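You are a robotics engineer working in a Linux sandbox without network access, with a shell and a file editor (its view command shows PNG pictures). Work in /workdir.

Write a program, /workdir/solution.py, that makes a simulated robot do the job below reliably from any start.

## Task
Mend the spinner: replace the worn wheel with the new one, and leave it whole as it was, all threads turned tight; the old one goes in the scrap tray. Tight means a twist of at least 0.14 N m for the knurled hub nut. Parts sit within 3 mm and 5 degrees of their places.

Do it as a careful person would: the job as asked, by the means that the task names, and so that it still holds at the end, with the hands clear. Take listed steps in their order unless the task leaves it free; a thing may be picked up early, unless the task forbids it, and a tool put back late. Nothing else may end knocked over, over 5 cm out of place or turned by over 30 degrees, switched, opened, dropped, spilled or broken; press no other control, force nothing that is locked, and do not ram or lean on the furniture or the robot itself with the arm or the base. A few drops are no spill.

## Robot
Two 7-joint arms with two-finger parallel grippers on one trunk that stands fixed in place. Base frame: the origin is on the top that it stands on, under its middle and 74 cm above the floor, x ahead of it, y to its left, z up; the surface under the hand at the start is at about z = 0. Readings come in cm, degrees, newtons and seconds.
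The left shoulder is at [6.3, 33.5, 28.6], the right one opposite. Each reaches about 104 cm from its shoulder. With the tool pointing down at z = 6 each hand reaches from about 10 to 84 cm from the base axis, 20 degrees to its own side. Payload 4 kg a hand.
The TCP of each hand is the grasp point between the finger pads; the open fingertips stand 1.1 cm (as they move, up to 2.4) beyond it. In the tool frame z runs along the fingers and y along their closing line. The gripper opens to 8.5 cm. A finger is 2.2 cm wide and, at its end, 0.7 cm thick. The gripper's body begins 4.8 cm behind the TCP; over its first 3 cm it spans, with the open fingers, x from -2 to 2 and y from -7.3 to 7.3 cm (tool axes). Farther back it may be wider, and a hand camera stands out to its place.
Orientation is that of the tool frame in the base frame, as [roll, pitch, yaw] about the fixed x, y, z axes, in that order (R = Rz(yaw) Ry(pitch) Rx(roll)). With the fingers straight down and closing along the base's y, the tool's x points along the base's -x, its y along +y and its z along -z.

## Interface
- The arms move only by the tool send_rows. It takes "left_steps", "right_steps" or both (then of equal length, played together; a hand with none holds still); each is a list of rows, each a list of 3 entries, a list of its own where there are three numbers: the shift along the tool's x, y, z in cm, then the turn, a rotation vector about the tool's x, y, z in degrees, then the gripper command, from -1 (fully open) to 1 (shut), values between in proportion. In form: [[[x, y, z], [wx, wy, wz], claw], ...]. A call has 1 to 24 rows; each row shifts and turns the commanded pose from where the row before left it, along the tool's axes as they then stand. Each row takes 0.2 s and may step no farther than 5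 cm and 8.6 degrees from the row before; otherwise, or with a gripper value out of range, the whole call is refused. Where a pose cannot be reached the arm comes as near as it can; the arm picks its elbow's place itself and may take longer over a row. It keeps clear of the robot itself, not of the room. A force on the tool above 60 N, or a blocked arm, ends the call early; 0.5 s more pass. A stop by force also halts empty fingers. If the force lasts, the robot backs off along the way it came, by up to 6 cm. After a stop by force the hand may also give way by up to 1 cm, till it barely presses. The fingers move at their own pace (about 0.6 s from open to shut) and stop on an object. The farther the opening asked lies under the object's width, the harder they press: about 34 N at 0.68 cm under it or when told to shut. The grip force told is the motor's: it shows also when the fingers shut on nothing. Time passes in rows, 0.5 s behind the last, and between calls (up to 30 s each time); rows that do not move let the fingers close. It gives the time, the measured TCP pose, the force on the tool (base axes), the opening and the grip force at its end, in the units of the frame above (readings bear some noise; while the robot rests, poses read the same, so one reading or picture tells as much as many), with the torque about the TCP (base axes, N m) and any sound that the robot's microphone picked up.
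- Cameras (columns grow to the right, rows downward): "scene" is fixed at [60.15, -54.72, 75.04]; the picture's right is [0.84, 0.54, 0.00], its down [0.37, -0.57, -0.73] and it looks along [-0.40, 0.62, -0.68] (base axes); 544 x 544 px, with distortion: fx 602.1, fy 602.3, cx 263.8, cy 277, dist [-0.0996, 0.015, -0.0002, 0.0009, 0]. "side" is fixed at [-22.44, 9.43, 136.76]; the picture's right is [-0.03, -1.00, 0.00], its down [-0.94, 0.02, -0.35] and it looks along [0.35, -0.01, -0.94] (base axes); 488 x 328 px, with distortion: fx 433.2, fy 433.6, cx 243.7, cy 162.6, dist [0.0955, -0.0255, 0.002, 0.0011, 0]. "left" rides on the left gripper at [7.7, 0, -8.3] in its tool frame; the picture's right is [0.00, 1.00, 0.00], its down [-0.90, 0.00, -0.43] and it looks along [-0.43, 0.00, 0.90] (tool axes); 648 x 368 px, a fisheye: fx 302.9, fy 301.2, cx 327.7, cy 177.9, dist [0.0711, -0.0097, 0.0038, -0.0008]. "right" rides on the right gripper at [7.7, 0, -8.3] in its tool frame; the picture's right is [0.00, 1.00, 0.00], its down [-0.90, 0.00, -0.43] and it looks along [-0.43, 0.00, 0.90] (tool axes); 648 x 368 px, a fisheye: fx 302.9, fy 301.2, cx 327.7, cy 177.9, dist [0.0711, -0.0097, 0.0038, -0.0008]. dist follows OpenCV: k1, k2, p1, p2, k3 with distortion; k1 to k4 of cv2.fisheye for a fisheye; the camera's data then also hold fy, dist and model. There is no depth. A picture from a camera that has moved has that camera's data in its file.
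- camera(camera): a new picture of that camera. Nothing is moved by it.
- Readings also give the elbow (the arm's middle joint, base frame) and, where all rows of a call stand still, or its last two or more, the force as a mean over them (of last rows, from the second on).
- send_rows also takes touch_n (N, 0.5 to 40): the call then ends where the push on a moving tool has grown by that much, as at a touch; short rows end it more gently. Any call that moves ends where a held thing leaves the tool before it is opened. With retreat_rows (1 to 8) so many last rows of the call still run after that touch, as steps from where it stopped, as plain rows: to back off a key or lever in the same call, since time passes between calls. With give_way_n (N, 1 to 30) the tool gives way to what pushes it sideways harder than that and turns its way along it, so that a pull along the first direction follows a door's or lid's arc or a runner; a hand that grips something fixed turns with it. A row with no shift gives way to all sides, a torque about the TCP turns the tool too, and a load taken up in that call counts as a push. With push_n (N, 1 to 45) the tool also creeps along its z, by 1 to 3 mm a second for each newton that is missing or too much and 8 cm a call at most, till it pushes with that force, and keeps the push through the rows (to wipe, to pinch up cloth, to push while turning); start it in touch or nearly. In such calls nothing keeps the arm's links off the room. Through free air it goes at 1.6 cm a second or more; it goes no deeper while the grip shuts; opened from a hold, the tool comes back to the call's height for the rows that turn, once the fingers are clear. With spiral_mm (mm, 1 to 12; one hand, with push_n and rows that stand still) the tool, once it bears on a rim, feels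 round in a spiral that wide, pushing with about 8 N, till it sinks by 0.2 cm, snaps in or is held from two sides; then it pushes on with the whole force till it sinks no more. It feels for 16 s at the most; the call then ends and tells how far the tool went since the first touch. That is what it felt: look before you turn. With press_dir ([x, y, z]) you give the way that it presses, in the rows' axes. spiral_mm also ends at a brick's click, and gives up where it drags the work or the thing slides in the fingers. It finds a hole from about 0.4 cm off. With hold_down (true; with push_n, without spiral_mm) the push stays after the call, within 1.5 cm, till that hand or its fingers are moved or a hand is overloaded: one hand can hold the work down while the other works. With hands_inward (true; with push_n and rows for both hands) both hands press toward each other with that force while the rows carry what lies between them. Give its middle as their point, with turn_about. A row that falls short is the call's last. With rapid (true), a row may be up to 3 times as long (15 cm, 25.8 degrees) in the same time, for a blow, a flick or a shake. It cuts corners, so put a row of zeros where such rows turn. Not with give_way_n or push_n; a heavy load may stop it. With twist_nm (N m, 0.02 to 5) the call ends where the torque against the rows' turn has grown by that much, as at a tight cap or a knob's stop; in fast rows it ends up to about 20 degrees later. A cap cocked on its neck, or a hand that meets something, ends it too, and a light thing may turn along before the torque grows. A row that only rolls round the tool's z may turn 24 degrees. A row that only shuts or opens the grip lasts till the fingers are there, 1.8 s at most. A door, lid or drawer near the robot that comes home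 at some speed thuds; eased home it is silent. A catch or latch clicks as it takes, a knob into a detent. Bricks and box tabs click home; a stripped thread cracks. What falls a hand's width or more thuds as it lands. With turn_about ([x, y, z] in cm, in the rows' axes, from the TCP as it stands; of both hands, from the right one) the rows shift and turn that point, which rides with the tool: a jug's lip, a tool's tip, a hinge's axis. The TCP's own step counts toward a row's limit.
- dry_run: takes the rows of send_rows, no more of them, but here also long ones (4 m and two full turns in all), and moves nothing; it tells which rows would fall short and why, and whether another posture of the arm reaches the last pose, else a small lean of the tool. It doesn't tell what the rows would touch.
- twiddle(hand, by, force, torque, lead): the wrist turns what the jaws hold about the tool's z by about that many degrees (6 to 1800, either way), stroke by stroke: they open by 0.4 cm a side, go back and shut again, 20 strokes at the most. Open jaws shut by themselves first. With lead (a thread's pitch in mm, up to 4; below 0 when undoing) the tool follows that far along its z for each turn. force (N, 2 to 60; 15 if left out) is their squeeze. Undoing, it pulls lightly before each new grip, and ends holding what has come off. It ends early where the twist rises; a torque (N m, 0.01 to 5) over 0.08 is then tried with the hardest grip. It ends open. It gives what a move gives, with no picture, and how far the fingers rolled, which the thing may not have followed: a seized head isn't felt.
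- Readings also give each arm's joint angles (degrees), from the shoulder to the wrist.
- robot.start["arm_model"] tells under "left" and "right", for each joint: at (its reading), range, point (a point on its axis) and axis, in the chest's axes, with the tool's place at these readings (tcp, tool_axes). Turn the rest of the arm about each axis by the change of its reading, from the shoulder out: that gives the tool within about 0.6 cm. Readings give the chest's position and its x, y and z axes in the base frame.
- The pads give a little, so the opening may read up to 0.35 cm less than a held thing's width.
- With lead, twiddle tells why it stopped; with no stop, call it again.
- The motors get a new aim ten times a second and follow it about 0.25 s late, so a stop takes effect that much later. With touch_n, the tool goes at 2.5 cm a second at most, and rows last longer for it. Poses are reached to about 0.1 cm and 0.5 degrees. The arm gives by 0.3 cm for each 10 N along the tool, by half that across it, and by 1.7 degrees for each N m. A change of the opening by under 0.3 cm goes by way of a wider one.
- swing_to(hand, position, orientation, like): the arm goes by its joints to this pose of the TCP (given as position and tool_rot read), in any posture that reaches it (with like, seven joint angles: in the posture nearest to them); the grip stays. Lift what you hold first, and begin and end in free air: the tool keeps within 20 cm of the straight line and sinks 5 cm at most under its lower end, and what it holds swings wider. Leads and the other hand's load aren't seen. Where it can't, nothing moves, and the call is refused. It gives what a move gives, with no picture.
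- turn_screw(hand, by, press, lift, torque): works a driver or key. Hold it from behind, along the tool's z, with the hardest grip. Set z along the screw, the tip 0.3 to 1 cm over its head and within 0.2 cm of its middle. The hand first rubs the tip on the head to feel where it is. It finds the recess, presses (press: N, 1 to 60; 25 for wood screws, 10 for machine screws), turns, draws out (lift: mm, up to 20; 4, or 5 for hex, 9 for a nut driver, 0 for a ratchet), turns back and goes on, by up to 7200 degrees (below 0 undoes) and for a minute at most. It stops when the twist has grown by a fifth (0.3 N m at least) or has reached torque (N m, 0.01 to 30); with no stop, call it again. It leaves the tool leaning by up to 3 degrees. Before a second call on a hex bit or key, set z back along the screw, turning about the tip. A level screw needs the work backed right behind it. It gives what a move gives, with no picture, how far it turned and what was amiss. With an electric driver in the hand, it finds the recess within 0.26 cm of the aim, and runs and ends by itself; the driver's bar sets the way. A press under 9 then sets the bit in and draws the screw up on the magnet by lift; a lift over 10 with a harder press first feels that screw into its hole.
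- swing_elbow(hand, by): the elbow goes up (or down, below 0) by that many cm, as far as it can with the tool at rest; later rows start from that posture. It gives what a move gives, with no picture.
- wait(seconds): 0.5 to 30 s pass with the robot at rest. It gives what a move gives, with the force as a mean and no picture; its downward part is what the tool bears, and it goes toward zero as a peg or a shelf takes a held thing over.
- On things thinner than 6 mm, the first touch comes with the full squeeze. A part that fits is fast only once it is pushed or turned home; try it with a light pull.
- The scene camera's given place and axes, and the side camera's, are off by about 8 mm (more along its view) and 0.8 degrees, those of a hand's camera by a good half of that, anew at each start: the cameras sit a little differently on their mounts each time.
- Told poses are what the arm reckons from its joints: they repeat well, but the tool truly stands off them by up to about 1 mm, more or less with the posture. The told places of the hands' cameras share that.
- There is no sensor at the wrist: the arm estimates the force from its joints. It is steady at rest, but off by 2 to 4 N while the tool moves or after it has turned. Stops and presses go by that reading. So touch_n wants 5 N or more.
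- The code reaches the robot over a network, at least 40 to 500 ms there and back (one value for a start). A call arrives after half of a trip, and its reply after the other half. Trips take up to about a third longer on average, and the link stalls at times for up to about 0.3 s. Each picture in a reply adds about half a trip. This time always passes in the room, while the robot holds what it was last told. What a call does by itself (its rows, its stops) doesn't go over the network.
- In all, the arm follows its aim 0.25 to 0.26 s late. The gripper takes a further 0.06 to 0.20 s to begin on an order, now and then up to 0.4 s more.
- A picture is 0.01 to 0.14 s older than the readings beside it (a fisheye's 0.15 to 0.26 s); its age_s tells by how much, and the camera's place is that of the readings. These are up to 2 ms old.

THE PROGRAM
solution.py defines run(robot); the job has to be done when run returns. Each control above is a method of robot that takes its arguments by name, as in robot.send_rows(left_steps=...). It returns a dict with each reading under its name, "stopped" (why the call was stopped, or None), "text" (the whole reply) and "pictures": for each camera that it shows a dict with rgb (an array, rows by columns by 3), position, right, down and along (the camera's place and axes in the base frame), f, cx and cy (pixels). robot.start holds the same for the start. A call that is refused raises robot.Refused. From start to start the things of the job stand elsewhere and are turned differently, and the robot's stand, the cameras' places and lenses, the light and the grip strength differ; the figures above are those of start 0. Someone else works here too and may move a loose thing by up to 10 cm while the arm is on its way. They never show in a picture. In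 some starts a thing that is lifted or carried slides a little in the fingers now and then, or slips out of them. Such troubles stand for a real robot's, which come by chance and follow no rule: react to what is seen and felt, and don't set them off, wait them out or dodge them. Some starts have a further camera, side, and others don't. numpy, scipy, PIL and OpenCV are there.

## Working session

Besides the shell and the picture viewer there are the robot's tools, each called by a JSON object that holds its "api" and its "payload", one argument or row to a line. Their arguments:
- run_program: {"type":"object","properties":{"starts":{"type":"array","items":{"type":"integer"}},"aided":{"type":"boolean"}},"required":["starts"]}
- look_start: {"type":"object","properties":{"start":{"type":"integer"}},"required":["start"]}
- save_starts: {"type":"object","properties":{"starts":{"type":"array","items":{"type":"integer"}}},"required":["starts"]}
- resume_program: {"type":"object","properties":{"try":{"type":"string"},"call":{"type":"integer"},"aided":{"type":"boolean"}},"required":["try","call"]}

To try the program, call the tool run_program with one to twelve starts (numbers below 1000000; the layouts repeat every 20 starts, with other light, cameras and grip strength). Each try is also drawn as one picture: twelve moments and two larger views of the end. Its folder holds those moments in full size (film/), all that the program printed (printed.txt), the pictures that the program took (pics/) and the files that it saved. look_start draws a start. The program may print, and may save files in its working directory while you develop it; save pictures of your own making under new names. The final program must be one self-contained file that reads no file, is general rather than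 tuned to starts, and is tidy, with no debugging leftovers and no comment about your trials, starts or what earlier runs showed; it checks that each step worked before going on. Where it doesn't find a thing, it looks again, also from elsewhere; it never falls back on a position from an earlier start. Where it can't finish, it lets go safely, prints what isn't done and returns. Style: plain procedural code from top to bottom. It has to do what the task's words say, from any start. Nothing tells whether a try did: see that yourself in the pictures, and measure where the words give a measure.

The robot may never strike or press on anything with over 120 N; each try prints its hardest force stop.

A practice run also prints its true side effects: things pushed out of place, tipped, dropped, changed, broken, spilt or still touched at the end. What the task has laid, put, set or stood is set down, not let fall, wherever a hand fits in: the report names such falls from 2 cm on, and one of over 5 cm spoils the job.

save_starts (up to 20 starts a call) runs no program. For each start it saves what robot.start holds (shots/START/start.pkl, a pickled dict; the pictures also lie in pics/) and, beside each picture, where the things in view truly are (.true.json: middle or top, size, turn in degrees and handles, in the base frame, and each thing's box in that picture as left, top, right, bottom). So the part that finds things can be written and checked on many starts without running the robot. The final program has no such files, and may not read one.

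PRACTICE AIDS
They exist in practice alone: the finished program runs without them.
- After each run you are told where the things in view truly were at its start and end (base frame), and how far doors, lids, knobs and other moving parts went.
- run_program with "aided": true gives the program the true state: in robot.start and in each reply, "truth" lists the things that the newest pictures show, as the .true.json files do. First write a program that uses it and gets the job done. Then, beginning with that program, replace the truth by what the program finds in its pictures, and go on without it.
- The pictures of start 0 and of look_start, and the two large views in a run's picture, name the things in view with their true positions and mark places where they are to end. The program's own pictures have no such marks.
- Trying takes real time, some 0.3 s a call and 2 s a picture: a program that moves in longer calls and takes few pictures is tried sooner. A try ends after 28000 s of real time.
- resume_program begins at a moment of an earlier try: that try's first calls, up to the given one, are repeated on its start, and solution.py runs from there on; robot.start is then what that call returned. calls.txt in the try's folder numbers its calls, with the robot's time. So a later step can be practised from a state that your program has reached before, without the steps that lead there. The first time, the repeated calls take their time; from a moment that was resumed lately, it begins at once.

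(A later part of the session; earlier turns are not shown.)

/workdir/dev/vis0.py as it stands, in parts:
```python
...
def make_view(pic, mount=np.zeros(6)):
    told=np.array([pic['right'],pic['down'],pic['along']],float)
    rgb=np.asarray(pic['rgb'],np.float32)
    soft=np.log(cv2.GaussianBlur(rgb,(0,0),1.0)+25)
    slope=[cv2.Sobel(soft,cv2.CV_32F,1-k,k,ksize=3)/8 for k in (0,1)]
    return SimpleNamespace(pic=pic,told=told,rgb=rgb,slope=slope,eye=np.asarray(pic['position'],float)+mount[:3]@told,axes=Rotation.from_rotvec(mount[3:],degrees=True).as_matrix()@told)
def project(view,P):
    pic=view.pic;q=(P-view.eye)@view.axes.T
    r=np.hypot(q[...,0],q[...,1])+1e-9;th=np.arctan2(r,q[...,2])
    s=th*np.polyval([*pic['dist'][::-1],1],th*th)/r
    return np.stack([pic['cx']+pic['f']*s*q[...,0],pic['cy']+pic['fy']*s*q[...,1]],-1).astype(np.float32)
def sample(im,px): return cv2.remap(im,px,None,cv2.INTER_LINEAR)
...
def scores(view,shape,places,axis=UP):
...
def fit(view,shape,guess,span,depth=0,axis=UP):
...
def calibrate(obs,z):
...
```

View /workdir/pics/a.png

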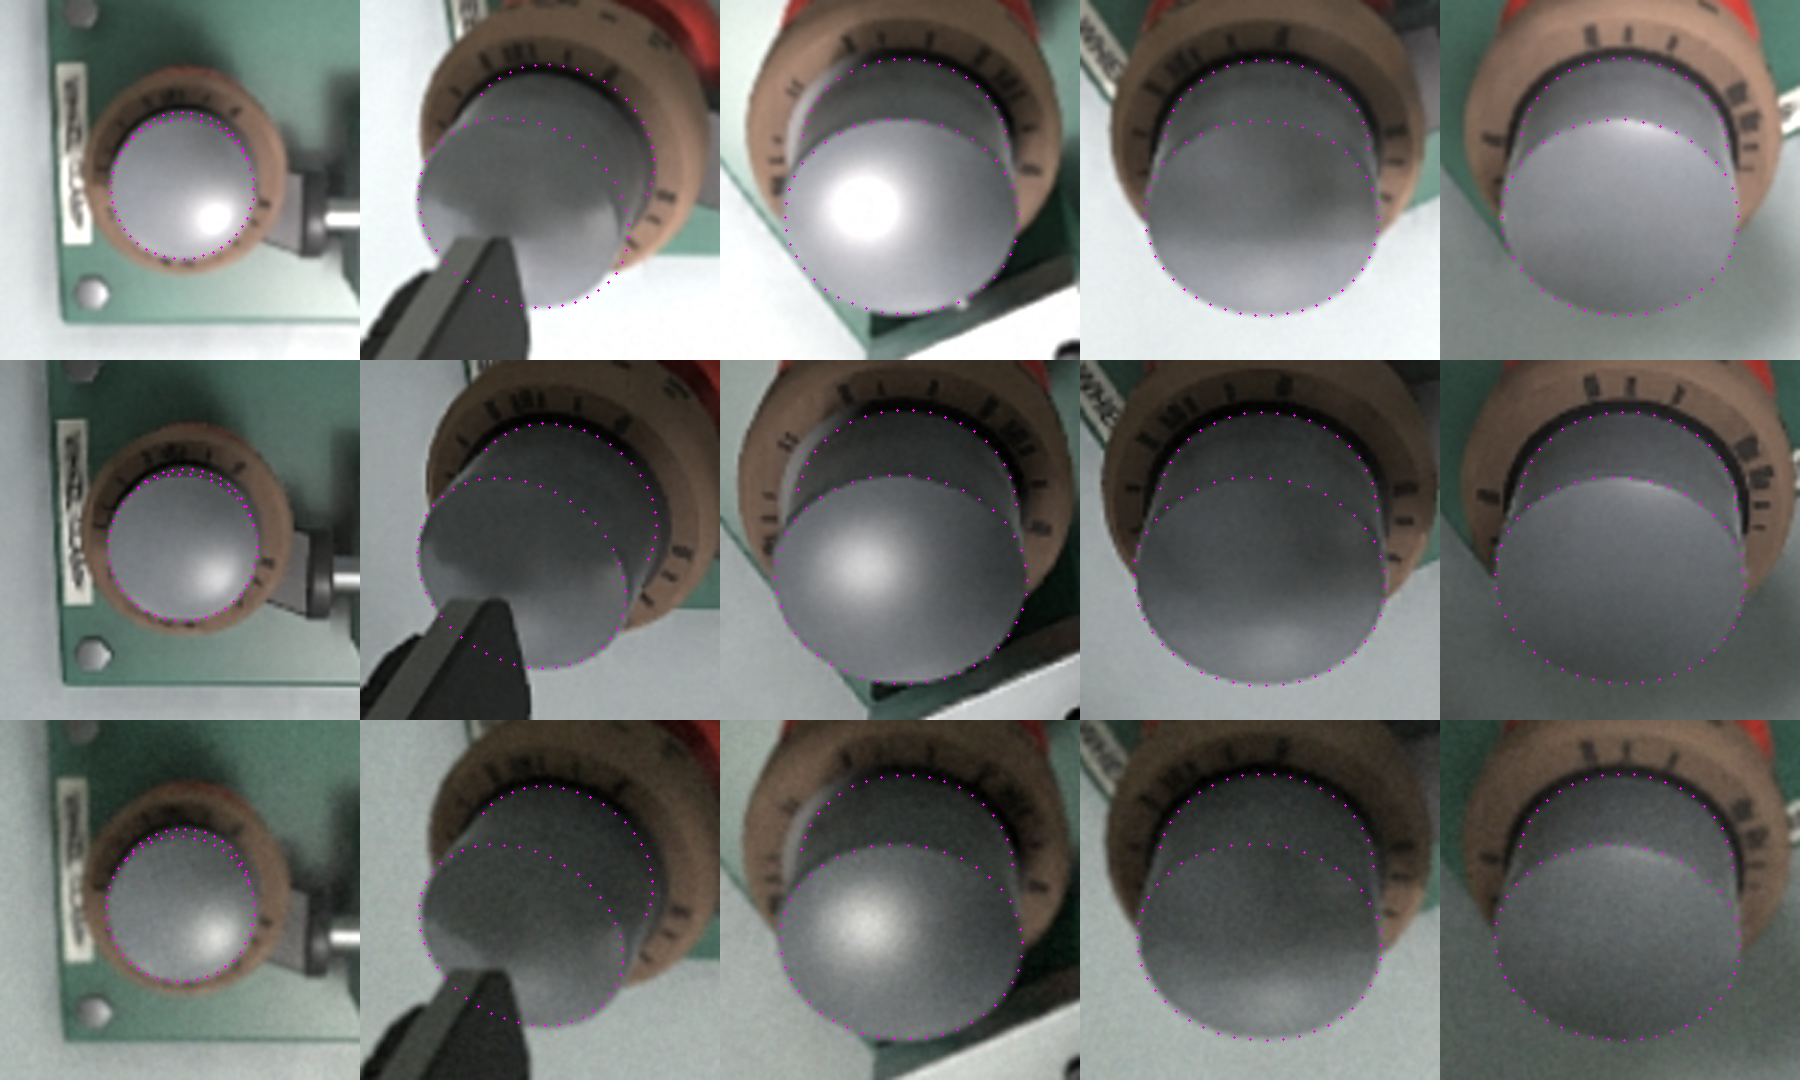

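```bash
cd /workdir; cat > /tmp/t.py <<'E'
import sys,pickle,time;sys.path.insert(0,'dev')
from vis0 import *
np.set_printoptions(precision=2,suppress=True,linewidth=200)
for r,hh in ((1.8,2.24),(1.78,2.24),(1.78,2.2),(1.77,2.2),(1.78,2.15)):
  CAP=dict(circles=[(r,hh),(r,0)],solids=[(r,0,hh)]);X=[];Rz=[];Q=[]
  for s in (1,3,4,5,7,8,9,11,14,16,18,19):
    obs=[]
    for k in range(5):
        d=pickle.load(open(f'runs/010_start{s}/cap{k}.pkl','rb'))
        c=np.array([x for x in d['truth'] if x['name']=='hub cap'][0]['centre']);c[2]=6.9
        v=make_view(d['pic']);p,q=fit(v,CAP,c,1.8,1.5);obs.append((v,p));Q.append(q)
    x,rs=calibrate(obs,6.9);x[6:]-=c[:2];X.append(x);Rz.append(rs[:,3])
  print(r,hh,np.mean(Q).round(4),np.mean(X,0),np.std(X,0),np.mean(Rz,0))
def L(f): return pickle.load(open(f'runs/{f}.pkl','rb'))['r']['pictures']['right']
obs=[]
for k in range(5):
    v=make_view(L(f'002_start0/top{k}'));obs.append((v,fit(v,CAP,[17,7,6.9],1.8,1.5)[0]))
x,rs=calibrate(obs,6.9);print(x)
def scan(f,c,r0):
    v=make_view(L(f),x[:6]);p,q=fit(v,dict(circles=[(r,0) for r in r0],solids=[]),c,.4)
    rs=np.arange(.2,3,.01);s=np.array([scores(v,dict(circles=[(r,0)],solids=[]),p[None])[0] for r in rs])
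    print(f,p,[(round(float(rs[i]),2),round(float(s[i]),2)) for i in range(4,len(rs)-4) if s[i]>.35 and s[i]==s[i-4:i+5].max()])
scan('005_start0/worn0',[17,7,6.8],[1.8]);scan('005_start0/park32_22b',[31.9,22.1,2],[1.8]);scan('005_start0/park32_22a',[31.9,22.1,2],[1.8])
scan('002_start0/top1',[15.9,26,2],[1.8])
for k in 'ab':
  scan('005_start0/park24_-5'+k,[24,-5,1],[1.3]);scan('005_start0/park19_-5'+k,[19.07,-5,1.8],[1.07])
scan('003_start0/nut1',[17,7,8.6],[1.3]);scan('005_start0/axle1',[17,7,8.7],[.33]);scan('005_start0/bush0',[17,7,7.6],[1.07])
E
python3 /tmp/t.py
```

```text
1.8 2.24 0.5368 [ 0.07  0.09 -0.4   0.31 -0.12 -0.1  -0.03  0.03] [0.33 0.3  0.34 0.17 0.17 0.2  0.05 0.04] [-0.97 -1.44 -1.21 -1.   -0.8 ]
1.78 2.24 0.5359 [ 0.07  0.13 -0.36  0.2  -0.12 -0.09 -0.03  0.03] [0.33 0.3  0.34 0.15 0.17 0.2  0.05 0.04] [-0.66 -1.13 -0.81 -0.62 -0.43]
1.78 2.2 0.5372 [ 0.07  0.12 -0.32  0.19 -0.12 -0.1  -0.03  0.03] [0.33 0.3  0.34 0.15 0.18 0.19 0.05 0.04] [-0.63 -1.   -0.71 -0.5  -0.34]
1.77 2.2 0.5369 [ 0.07  0.14 -0.3   0.15 -0.1  -0.13 -0.03  0.03] [0.33 0.3  0.34 0.15 0.16 0.19 0.05 0.04] [-0.45 -0.83 -0.52 -0.31 -0.13]
1.78 2.15 0.5376 [ 0.07  0.11 -0.28  0.16 -0.11 -0.11 -0.03  0.03] [0.33 0.3  0.34 0.16 0.17 0.19 0.05 0.04] [-0.6  -0.84 -0.61 -0.45 -0.2 ]
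[ 0.24  0.28  0.25  0.37 -0.24 -0.36 16.98  7.13]
005_start0/worn0 [16.94  6.92  6.8 ] [(0.88, 0.6), (1.57, 0.76), (1.8, 0.83), (2.0, 0.41), (2.58, 0.53)]
005_start0/park32_22b [31.88 22.08  2.  ] [(0.82, 0.84), (1.53, 0.81), (1.79, 0.82), (2.57, 0.55)]
005_start0/park32_22a [31.83 21.98  2.  ] [(0.68, 0.37), (0.83, 0.65), (1.56, 0.83), (1.81, 0.82), (2.04, 0.41), (2.57, 0.46)]
002_start0/top1 [16.01 26.53  2.  ] [(0.71, 0.59), (1.49, 0.83), (1.83, 0.81), (2.05, 0.73), (2.55, 0.55), (2.75, 0.46)]
005_start0/park24_-5a [23.91 -5.01  1.  ] [(0.43, 0.77), (1.31, 0.64)]
005_start0/park19_-5a [18.99 -4.99  1.8 ] [(0.43, 0.83), (1.09, 0.57)]
005_start0/park24_-5b [23.93 -4.94  1.  ] [(0.42, 0.86), (1.31, 0.76)]
005_start0/park19_-5b [19.01 -4.98  1.8 ] [(0.41, 0.83), (1.09, 0.67)]
003_start0/nut1 [16.93  6.91  8.6 ] [(0.3, 0.69), (0.46, 0.82), (1.32, 0.7)]
005_start0/axle1 [16.87  6.89  8.7 ] [(0.29, 0.66)]
005_start0/bush0 [16.93  6.99  7.6 ] [(1.1, 0.61), (1.91, 0.46)]
```

```bash
cd /workdir; cat > /tmp/t2.py <<'E'
import sys,pickle,time;sys.path.insert(0,'dev')
from vis0 import *
from scipy import ndimage as ndi
np.set_printoptions(precision=2,suppress=True,linewidth=200)
CELL=.2
GX,GY=np.meshgrid(np.arange(-4,58,CELL),np.arange(-48,52,CELL),indexing='ij')
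def flat(v,im,z): return sample(im,project(v,np.dstack([GX,GY,GX*0+z])))
def colours(v):
    s=cv2.GaussianBlur(v.rgb,(0,0),1.0)+5
    top=s[:len(s)//2].reshape(-1,3);top=top[top.min(1)>.6*top.max(1)]
    w=np.median(top/top.mean(1,keepdims=True),0)
    r,g,b=np.moveaxis(s/w,-1,0)
    return dict(red=(r>1.7*g)&(r>1.5*b)&(g<1.6*b),yellow=(g>1.45*b)&(r>.95*g)&(r<1.7*g),green=(g>1.15*r)&(g>1.0*b))
tiles=[]
for s in (1,3,4,5,7,8,9,11,14,16,18,19):
    d=pickle.load(open(f'runs/010_start{s}/over0.pkl','rb'));v=make_view(d['pic'])
    T={x['name']:x.get('centre') for x in d['truth']}
    C=colours(v);im=flat(v,v.rgb,0).astype(np.uint8);out=[]
    for name,z,col in (('green',.8,(0,255,0)),('yellow',2.5,(255,160,0)),('red',1.6,(255,0,0))):
        m=flat(v,C[name].astype(np.float32),z)>.5;im[m]=col
        lab,n=ndi.label(ndi.binary_closing(m,iterations=2))
        for i in range(1,n+1):
            P=np.c_[GX[lab==i],GY[lab==i]].astype(np.float32)
            if len(P)*CELL**2>(30 if name!='red' else 1e9):
                c,sz,a=cv2.minAreaRect(P);out.append((name,np.array(c)-T['hub cap'][:2],np.sort(sz),int(len(P)*CELL**2)))
    print(s,*[' '.join(map(str,o)) for o in out],sep=' | ')
    soft=cv2.GaussianBlur(np.log(v.rgb+25),(0,0),1.2)
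    e=np.sqrt((cv2.Sobel(soft,cv2.CV_32F,1,0)**2+cv2.Sobel(soft,cv2.CV_32F,0,1)**2).mean(-1))/8
    E=flat(v,e+1,0)-1;noise=np.median(E[E>=0]);edge=(E>max(0.014,3.5*noise))|(E<-.1)
    lab,n=ndi.label(edge,np.ones((3,3)));sz=np.bincount(lab.ravel());edge&=sz[lab]*CELL**2>0.8
    free=ndi.distance_transform_edt(~edge)*CELL>1.5
    lab,n=ndi.label(free);free=lab==np.bincount(lab[free]).argmax()
    free=ndi.distance_transform_edt(~free)*CELL<=1.7
    im[edge]=(im[edge]*.5).astype(np.uint8);im[free]=(im[free]*[.6,.6,1]).astype(np.uint8)
    tiles.append(im[::-1,::-1])
cv2.imwrite('pics/a.png',np.vstack([np.hstack(tiles[i*3:i*3+3]) for i in range(4)])[...,::-1])
E
python3 /tmp/t2.py
```

```text
1 | green [3.64 3.36] [ 6.11 15.59] 60 | yellow [  5.2 -26.4] [12.  15.6] 184
3 | green [3.31 0.87] [ 9.59 15.72] 68 | yellow [  4.6 -26.8] [12.  15.6] 184
4 | green [ 3.  -0.6] [11.6 15.2] 94 | green [25.89 -1.36] [8.54 9.25] 40 | yellow [  4.4 -26.9] [11.6 15. ] 174
5 | green [ 3.76 -0.11] [11.66 15.41] 96 | green [22.4  -1.55] [8.61 9.39] 39 | yellow [  5.3 -26.6] [11.8 14.8] 167
7 | green [ 4.1 -0.1] [11.8 15.8] 99 | green [ 20.47 -10.24] [8.18 8.81] 37 | yellow [  5.4 -27. ] [12.  15.2] 173
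8 | green [2.9 1. ] [ 9.2 15.8] 76 | green [22.11 -6.79] [7.17 9.72] 37 | yellow [  4.4 -27.2] [12.4 16. ] 193
9 | green [ 2.7 -0.7] [11.8 15.8] 110 | green [25.08 -1.61] [7.76 8.99] 37 | yellow [  4.1 -27.5] [12.2 15.4] 184
11 | green [3.2 0.5] [11.8 15.6] 105 | yellow [  4.8 -26. ] [12.  15.2] 181
14 | green [3.7 0.6] [ 9.2 15.4] 65 | green [19.93 -7.69] [7.35 8.65] 32 | yellow [  5.3 -27.2] [11.8 15.2] 180
16 | green [ 3.  -0.1] [11.8 15.6] 104 | yellow [  4.4 -27. ] [12.  15.2] 180
18 | green [3.5 0.1] [11.8 15.8] 93 | yellow [  4.8 -26.9] [12. 15.] 164
19 | green [3.  0.9] [ 9.4 15.6] 70 | green [ 2.16 -4.31] [ 3.34 13.6 ] 30 | green [23. -8.] [8.  8.8] 40 | yellow [  4.7 -26.8] [11.8 15.6] 181
```

View /workdir/pics/a.png

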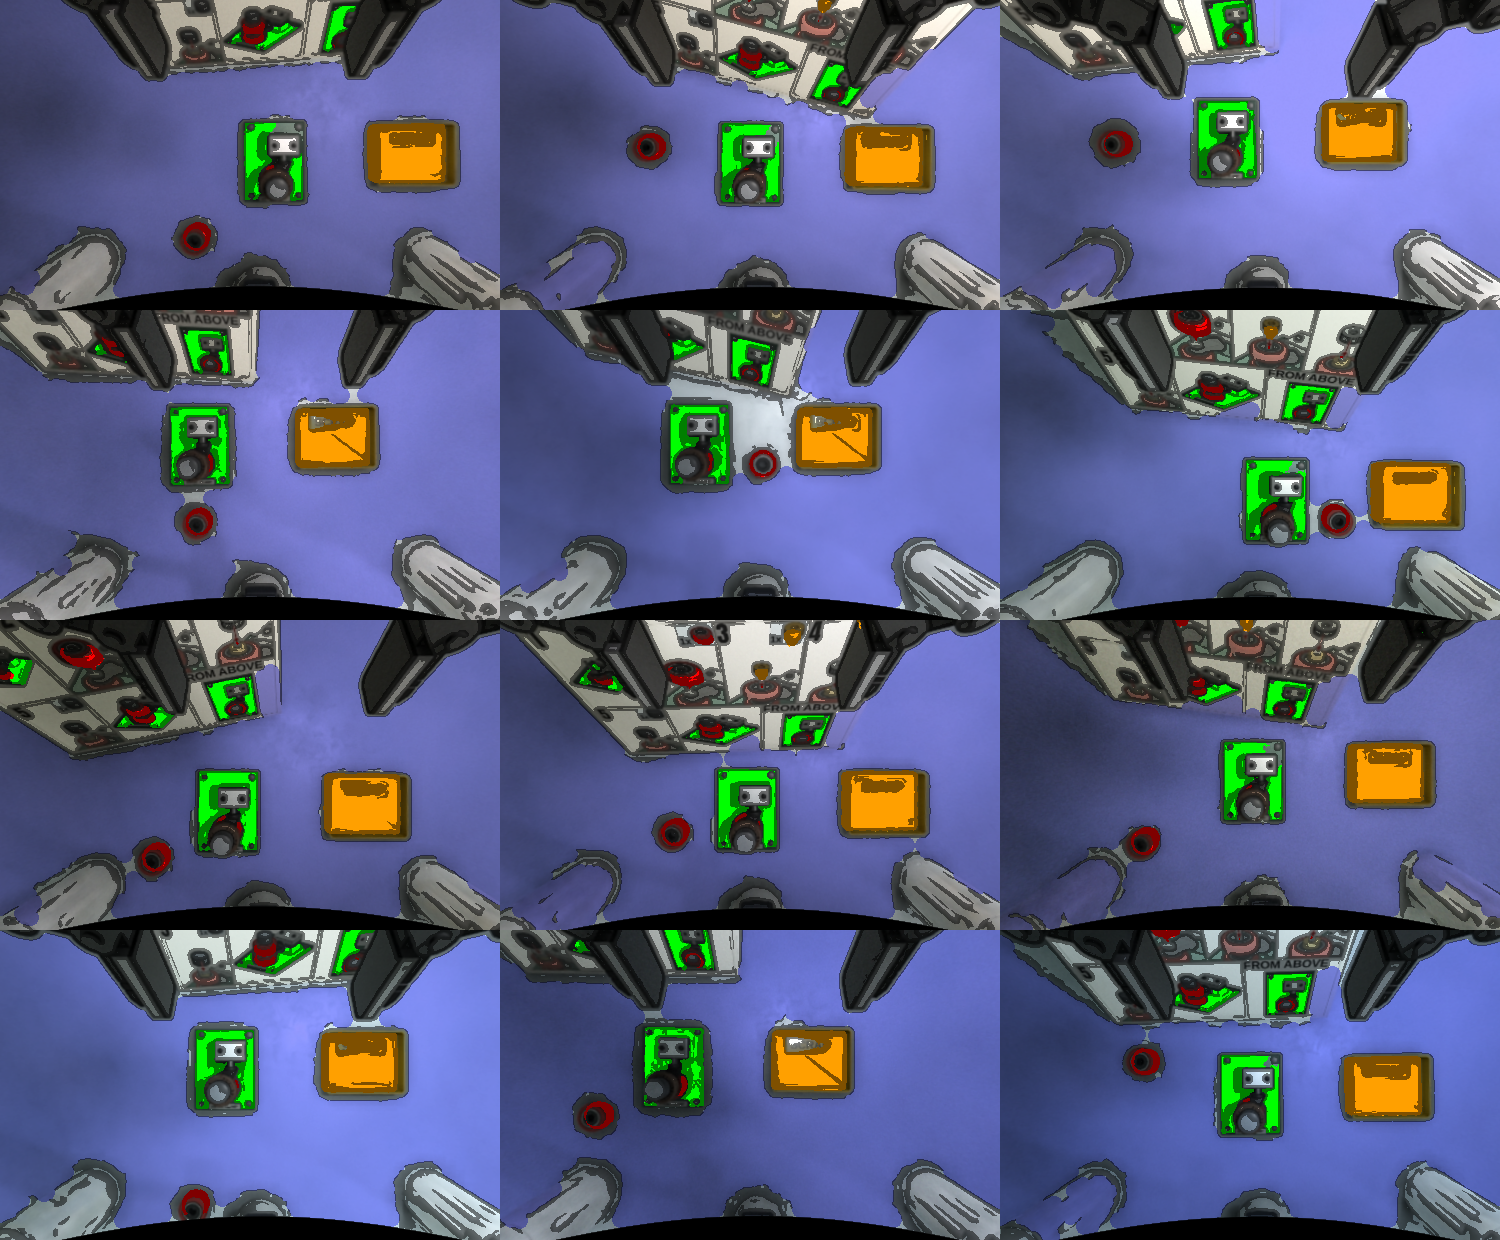

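```bash
cd /workdir && ls -la . dev runs src && cat dev/lib1.py && cat dev/vis0.py && cat solution.py
```

```text
.:
total 40
drwxr-xr-x  8 agent agent 4096 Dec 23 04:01 .
drwxr-xr-x 22 root  root  4096 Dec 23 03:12 ..
drwxr-xr-x  2 agent agent 4096 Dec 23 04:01 dev
drwxr-xr-x  2 agent agent 4096 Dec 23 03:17 pics
drwxr-xr-x 22 agent agent 4096 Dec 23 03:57 runs
drwxr-xr-x 22 agent agent 4096 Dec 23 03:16 shots
-rw-r--r--  1 agent agent 4862 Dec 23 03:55 solution.py
drwxr-xr-x  2 agent agent 4096 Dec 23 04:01 src
drwxr-xr-x  3 agent agent 4096 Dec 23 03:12 start0

dev:
total 24
drwxr-xr-x 2 agent agent 4096 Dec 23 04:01 .
drwxr-xr-x 8 agent agent 4096 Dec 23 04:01 ..
-rw-r--r-- 1 agent agent 2743 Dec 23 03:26 lib0.py
-rw-r--r-- 1 agent agent 3391 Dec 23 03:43 lib1.py
-rw-r--r-- 1 agent agent  807 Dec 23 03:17 mont.py
-rw-r--r-- 1 agent agent 3573 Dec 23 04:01 vis0.py

runs:
total 88
drwxr-xr-x 22 agent agent 4096 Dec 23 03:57 .
drwxr-xr-x  8 agent agent 4096 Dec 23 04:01 ..
drwxr-xr-x  4 agent agent 4096 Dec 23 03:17 002_start0
drwxr-xr-x  4 agent agent 4096 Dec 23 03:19 003_start0
drwxr-xr-x  4 agent agent 4096 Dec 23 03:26 004_start0
drwxr-xr-x  4 agent agent 4096 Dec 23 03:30 005_start0
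drwxr-xr-x  4 agent agent 4096 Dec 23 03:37 006_start0
drwxr-xr-x  4 agent agent 4096 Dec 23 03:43 007_start0
drwxr-xr-x  4 agent agent 4096 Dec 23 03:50 008_start0
drwxr-xr-x  4 agent agent 4096 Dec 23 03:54 009_start0
drwxr-xr-x  4 agent agent 4096 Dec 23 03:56 010_start1
drwxr-xr-x  4 agent agent 4096 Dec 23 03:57 010_start11
drwxr-xr-x  4 agent agent 4096 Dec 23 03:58 010_start14
drwxr-xr-x  4 agent agent 4096 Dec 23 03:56 010_start16
drwxr-xr-x  4 agent agent 4096 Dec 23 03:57 010_start18
drwxr-xr-x  4 agent agent 4096 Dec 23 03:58 010_start19
drwxr-xr-x  4 agent agent 4096 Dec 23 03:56 010_start3
drwxr-xr-x  4 agent agent 4096 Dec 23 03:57 010_start4
drwxr-xr-x  4 agent agent 4096 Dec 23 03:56 010_start5
drwxr-xr-x  4 agent agent 4096 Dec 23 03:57 010_start7
drwxr-xr-x  4 agent agent 4096 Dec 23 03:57 010_start8
drwxr-xr-x  4 agent agent 4096 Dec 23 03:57 010_start9

src:
total 8
drwxr-xr-x 2 agent agent 4096 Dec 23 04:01 .
drwxr-xr-x 8 agent agent 4096 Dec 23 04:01 ..
import numpy as np, cv2, pickle, os, time
from scipy.spatial.transform import Rotation as Rot
S={'aim':None,'n':0}
Z=[0,0,0];h='right'
def note(r):
    S['r']=r; return r
def pose():
    r=S['r']; return np.array(r[h+'_position'],float), Rot.from_euler('xyz',r[h+'_tool_rot'],degrees=True)
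def down(yaw,tilt=0):
    return Rot.from_euler('z',yaw,degrees=True)*Rot.from_matrix(np.diag([-1.,1,-1]))*Rot.from_euler('y',tilt,degrees=True)
def rows_to(p0,R0,p,R,g,step=4.5,turn=8):
    p=np.array(p,float)
    rv=(R0.inv()*R).as_rotvec(degrees=True)
    n=int(max(1,np.ceil(np.linalg.norm(p-p0)/step),np.ceil(np.linalg.norm(rv)/turn)))
    rows=[];Rc=R0
    for i in range(n):
        rows.append([Rc.inv().apply((p-p0)/n).tolist(),(rv/n).tolist(),float(g)])
        Rc=Rc*Rot.from_rotvec(rv/n,degrees=True)
    return rows
def show(tag=''):
    r=S['r']
    extra={k:v for k,v in r.items() if not k.startswith(('left_','right_','chest','right joints','left joints','stopped in')) and k not in('text','pictures','t','stopped','truth','arm_model')}
    st=r['stopped'] or ''
    if 'as much as was asked' in st and 'force' in st: st='TOUCH'
    print(tag,r['t'],r[h+'_position'],r[h+'_tool_rot'],'F',r[h+'_force'],'Tz',r[h+'_ft_torque'][2],'w',r[h+'_gripper_width'],st,extra or '')
def sync():
    S['aim']=pose();S['n']=0
def send(robot,rows,tag='',**kw):
    for i in range(0,len(rows),24):
        p,R=S['aim'];p0=p.copy()
        for d,w,g in rows[i:i+24]:
            p=p+R.apply(d);R=R*Rot.from_rotvec(w,degrees=True)
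        r=note(robot.send_rows(**{h+'_steps':rows[i:i+24]},**kw))
        pm,Rm=pose()
        if tag or 'out of reach' in r['text']: show(tag)
        if r['stopped'] and 'touch_n' in kw:
            S['aim']=(np.array([p[0],p[1],pm[2]]),R)
        elif r['stopped'] or 'push_n' in kw or 'give_way_n' in kw or 'out of reach' in r['text']: sync()
        else:
            S['n']+=1;k=max(1/S['n'],0.3)
            S['aim']=(p+k*(pm-p),R*Rot.from_rotvec(k*(R.inv()*Rm).as_rotvec()))
        if r['stopped']: break
    return r
def move(robot,p,R,g,step=4.5,tag='',still=0,**kw):
    return send(robot,rows_to(*S['aim'],p,R,g,step)+[[Z,Z,g]]*still,tag,**kw)
def G(w): return float(np.clip(1-2*w/8.5,-1,1))
def grip(robot,g,n=1,tag='',**kw): return send(robot,[[Z,Z,g]]*n,tag,**kw)
def dz(robot,d,g,step=0.5,tag='',**kw):
    n=int(np.ceil(abs(d)/step)); return send(robot,[[[0,0,-d/n],Z,g]]*n,tag,**kw)
def tr(robot,name):
    r=robot.camera(camera=h)
    for t in r['truth']:
        if name in t['name']: print('    ',t['name'],t['centre'],t['yaw'],t['tilt'],t['foot_top_z'])
def begin(robot):
    note(robot.wait(seconds=0.5));sync()
def fetch(robot,xy,z,w,R,hi=13.5):
    move(robot,[xy[0],xy[1],hi],R,G(w))
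    move(robot,[xy[0],xy[1],z+1.5],R,G(w))
    move(robot,[xy[0],xy[1],z],R,G(w),step=0.5)
    grip(robot,1,tag='grip')
    move(robot,[xy[0],xy[1],hi],R,1)
def where(robot,name):
    return [t['centre'] for t in robot.camera(camera=h)['truth'] if name in t['name']][0]
def fetch2(robot,name,z,w,R,hi=13.5):
    for i in range(3):
        xy=where(robot,name)
        if i and np.hypot(*(pose()[0]-xy)[:2])<0.3: break
        move(robot,[xy[0],xy[1],hi],R,G(w))
        move(robot,[xy[0],xy[1],z+3],R,G(w))
    move(robot,[xy[0],xy[1],z],R,G(w),step=1)
    grip(robot,1,tag='grip')
    assert S['r']['right_gripper_width']>1
    move(robot,[xy[0],xy[1],hi],R,1)
import numpy as np, cv2
from types import SimpleNamespace
from scipy.spatial.transform import Rotation
from scipy.optimize import least_squares
UP=np.array([0.,0,1])
def make_view(pic, mount=np.zeros(6)):
    told=np.array([pic['right'],pic['down'],pic['along']],float)
    rgb=np.asarray(pic['rgb'],np.float32)
    soft=np.log(cv2.GaussianBlur(rgb,(0,0),1.0)+25)
    slope=[cv2.Sobel(soft,cv2.CV_32F,1-k,k,ksize=3)/8 for k in (0,1)]
    return SimpleNamespace(pic=pic,told=told,rgb=rgb,slope=slope,eye=np.asarray(pic['position'],float)+mount[:3]@told,axes=Rotation.from_rotvec(mount[3:],degrees=True).as_matrix()@told)
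def project(view,P):
    pic=view.pic;q=(P-view.eye)@view.axes.T
    r=np.hypot(q[...,0],q[...,1])+1e-9;th=np.arctan2(r,q[...,2])
    s=th*np.polyval([*pic['dist'][::-1],1],th*th)/r
    return np.stack([pic['cx']+pic['f']*s*q[...,0],pic['cy']+pic['fy']*s*q[...,1]],-1).astype(np.float32)
def sample(im,px): return cv2.remap(im,px,None,cv2.INTER_LINEAR)
def outline(shape,eye,axis=UP):
    u=np.cross(axis,eye+[1e-3,2e-3,0]);u/=np.linalg.norm(u);v=np.cross(axis,u)
    P=[];T=[]
    for r,h in shape['circles']:
        a=np.linspace(0,2*np.pi,int(16+16*r),endpoint=False)[:,None]
        P.append(r*(np.cos(a)*u+np.sin(a)*v)+h*axis);T.append(np.cos(a)*v-np.sin(a)*u)
    P=np.vstack(P);T=np.vstack(T)
    ray=eye-P;ray/=np.linalg.norm(ray,axis=1,keepdims=True)
    Q=P[:,None]+ray[:,None]*np.geomspace(0.08,5,24)[:,None]
    hh=Q@axis;rr=np.hypot(Q@u,Q@v);hid=np.zeros(len(P),bool)
    for r,lo,hi in shape['solids']: hid|=((rr<r-.01)&(hh>lo+.01)&(hh<hi-.01)).any(1)
    return P[~hid],T[~hid]
def scores(view,shape,places,axis=UP):
    mid=places.mean(0)
    P,T=outline(shape,view.eye-mid,axis)
    t=project(view,mid+P+.05*T)-project(view,mid+P-.05*T);t/=np.linalg.norm(t,axis=1,keepdims=True)+1e-9
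    px=project(view,places[:,None]+P)
    gx,gy=(sample(s,px) for s in view.slope)
    tx,ty=t[:,:1],t[:,1:]
    across=np.sqrt(((gx*ty-gy*tx)**2).mean(-1));along=np.sqrt(((gx*tx+gy*ty)**2).mean(-1))
    return (np.maximum(across-1.5*along,0)/(across+0.03)).mean(1)
def fit(view,shape,guess,span,depth=0,axis=UP):
    best=np.array(guess,float)
    pixel=np.linalg.norm(best-view.eye)/view.pic['f']
    step=1.5*pixel
    for k in range(3):
        ray=(view.eye-best)/np.linalg.norm(view.eye-best)
        g=np.arange(-round(span/step),round(span/step)+1)*step
        d=np.arange(-round(depth/step/5),round(depth/step/5)+1)*step*5
        X=np.stack(np.meshgrid(g,g,d),-1).reshape(-1,3)@np.array([[1,0,0],[0,1,0],ray])+best
        s=np.concatenate([scores(view,shape,X[i::len(X)//20000+1],axis) for i in range(len(X)//20000+1)])
        X=np.concatenate([X[i::len(X)//20000+1] for i in range(len(X)//20000+1)])
        best=X[s.argmax()];span=step*1.3;depth=min(depth,6.5*step);step/=3
    return best,s.max()
def draw(view,shape,p,im,sc=1,axis=UP,col=(255,0,255),off=(0,0)):
    for x,y in project(view,p+outline(shape,view.eye-p,axis)[0]): cv2.circle(im,(int((x-off[0]+.5)*sc),int((y-off[1]+.5)*sc)),1,col,-1)
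def calibrate(obs,z):
    def res(x):
        out=[x[:3]/.35,x[3:6]/.35];c=np.array([x[6],x[7],z])
        Rm=Rotation.from_rotvec(x[3:6],degrees=True).as_matrix()
        for v,p in obs:
            seen=v.axes@(p-v.eye);q=Rm@(v.told@(c-v.pic['position'])-x[:3])
            d=np.linalg.norm(seen);ray=seen/d;e=q-seen
            out+= [(e-ray*(e@ray))/.03,[e@ray/(0.001*d*d)]]
        return np.concatenate(out)
    r=least_squares(res,np.r_[np.zeros(6),obs[0][1][:2]],loss='soft_l1',f_scale=2)
    return r.x,r.fun[6:].reshape(-1,4)
import numpy as np, cv2, pickle, os, time
from scipy.spatial.transform import Rotation as Rot
S={'aim':None,'n':0}
Z=[0,0,0];h='right'
def note(r):
    S['r']=r; return r
def pose():
    r=S['r']; return np.array(r[h+'_position'],float), Rot.from_euler('xyz',r[h+'_tool_rot'],degrees=True)
def down(yaw,tilt=0):
    return Rot.from_euler('z',yaw,degrees=True)*Rot.from_matrix(np.diag([-1.,1,-1]))*Rot.from_euler('y',tilt,degrees=True)
def rows_to(p0,R0,p,R,g,step=4.5,turn=8):
    p=np.array(p,float)
    rv=(R0.inv()*R).as_rotvec(degrees=True)
    n=int(max(1,np.ceil(np.linalg.norm(p-p0)/step),np.ceil(np.linalg.norm(rv)/turn)))
    rows=[];Rc=R0
    for i in range(n):
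        rows.append([Rc.inv().apply((p-p0)/n).tolist(),(rv/n).tolist(),float(g)])
        Rc=Rc*Rot.from_rotvec(rv/n,degrees=True)
    return rows
def show(tag=''):
    r=S['r']
    extra={k:v for k,v in r.items() if not k.startswith(('left_','right_','chest','right joints','left joints','stopped in')) and k not in('text','pictures','t','stopped','truth','arm_model')}
    st=r['stopped'] or ''
    if 'as much as was asked' in st and 'force' in st: st='TOUCH'
    print(tag,r['t'],r[h+'_position'],r[h+'_tool_rot'],'F',r[h+'_force'],'Tz',r[h+'_ft_torque'][2],'w',r[h+'_gripper_width'],st,extra or '')
def sync():
    S['aim']=pose();S['n']=0
def send(robot,rows,tag='',**kw):
    for i in range(0,len(rows),24):
        p,R=S['aim'];p0=p.copy()
        for d,w,g in rows[i:i+24]:
            p=p+R.apply(d);R=R*Rot.from_rotvec(w,degrees=True)
        r=note(robot.send_rows(**{h+'_steps':rows[i:i+24]},**kw))
        pm,Rm=pose()
        if tag or 'out of reach' in r['text']: show(tag)
        if r['stopped'] and 'touch_n' in kw:
            S['aim']=(np.array([p[0],p[1],pm[2]]),R)
        elif r['stopped'] or 'push_n' in kw or 'give_way_n' in kw or 'out of reach' in r['text']: sync()
        else:
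            S['n']+=1;k=max(1/S['n'],0.3)
            S['aim']=(p+k*(pm-p),R*Rot.from_rotvec(k*(R.inv()*Rm).as_rotvec()))
        if r['stopped']: break
    return r
def move(robot,p,R,g,step=4.5,tag='',still=0,**kw):
    return send(robot,rows_to(*S['aim'],p,R,g,step)+[[Z,Z,g]]*still,tag,**kw)
def G(w): return float(np.clip(1-2*w/8.5,-1,1))
def grip(robot,g,n=1,tag='',**kw): return send(robot,[[Z,Z,g]]*n,tag,**kw)
def dz(robot,d,g,step=0.5,tag='',**kw):
    n=int(np.ceil(abs(d)/step)); return send(robot,[[[0,0,-d/n],Z,g]]*n,tag,**kw)
def tr(robot,name):
    r=robot.camera(camera=h)
    for t in r['truth']:
        if name in t['name']: print('    ',t['name'],t['centre'],t['yaw'],t['tilt'],t['foot_top_z'])
def begin(robot):
    note(robot.wait(seconds=0.5));sync()
def fetch(robot,xy,z,w,R,hi=13.5):
    move(robot,[xy[0],xy[1],hi],R,G(w))
    move(robot,[xy[0],xy[1],z+1.5],R,G(w))
    move(robot,[xy[0],xy[1],z],R,G(w),step=0.5)
    grip(robot,1,tag='grip')
    move(robot,[xy[0],xy[1],hi],R,1)
def where(robot,name):
    return [t['centre'] for t in robot.camera(camera=h)['truth'] if name in t['name']][0]
def fetch2(robot,name,z,w,R,hi=13.5):
    for i in range(3):
        xy=where(robot,name)
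        if i and np.hypot(*(pose()[0]-xy)[:2])<0.3: break
        move(robot,[xy[0],xy[1],hi],R,G(w))
        move(robot,[xy[0],xy[1],z+3],R,G(w))
    move(robot,[xy[0],xy[1],z],R,G(w),step=1)
    grip(robot,1,tag='grip')
    assert S['r']['right_gripper_width']>1
    move(robot,[xy[0],xy[1],hi],R,1)
def shot(robot,name):
    r=robot.camera(camera=h)
    pickle.dump(dict(pic=r['pictures'][h],truth=r.get('truth'),last={k:v for k,v in S['r'].items() if k!='pictures'}),open(name+'.pkl','wb'))
def campose(c,R): return np.array(c)-R.apply([7.7,0,-8.3])
def run(robot):
    s=robot.start
    c=np.array([t for t in s['truth'] if t['name']=='hub cap'][0]['centre'])*[1,1,0]
    robot.send_rows(**{k+'_steps':[[[0,0,-(42-s[k+'_position'][2])/4],Z,-1]]*4 for k in('left','right')})
    r=note(robot.swing_to(hand='left',position=[32,43,52],orientation=[180,0,180],like=[-20,0,0,65,0,115,s['left_joint angles'][6]]))
    print(r['t'],r['left_position'],r['left_joint angles'],r['left_elbow'])
    R=down(0,25);p=campose([32,0,49],R)
    r=note(robot.swing_to(hand='right',position=p.tolist(),orientation=R.as_euler('xyz',degrees=True).tolist(),like=[35,25,-10,55,-15,110,130]));sync()
    print(r['t'],r['right_position'],r['right_joint angles'],r['right_elbow'])
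    shot(robot,'over0')
    R=down(-90);move(robot,c+[0,-4,22],R,-1,tag='a');shot(robot,'cap0')
    move(robot,c+[5,0,12],R,-1);shot(robot,'cap1')
    move(robot,c+[0,0,11],down(-30),-1);shot(robot,'cap2')
    print(S['r']['right_joint angles'])
    move(robot,c+[0,0,11],down(-120),-1);shot(robot,'cap3')
    move(robot,c+[0,0,11],down(-210),-1);shot(robot,'cap4')
    print(S['r']['right_joint angles'])
    move(robot,c+[0,0,14],down(-222),-1)
    grip(robot,1,tag='shut');print(S['r']['right_gripper_force'])
```

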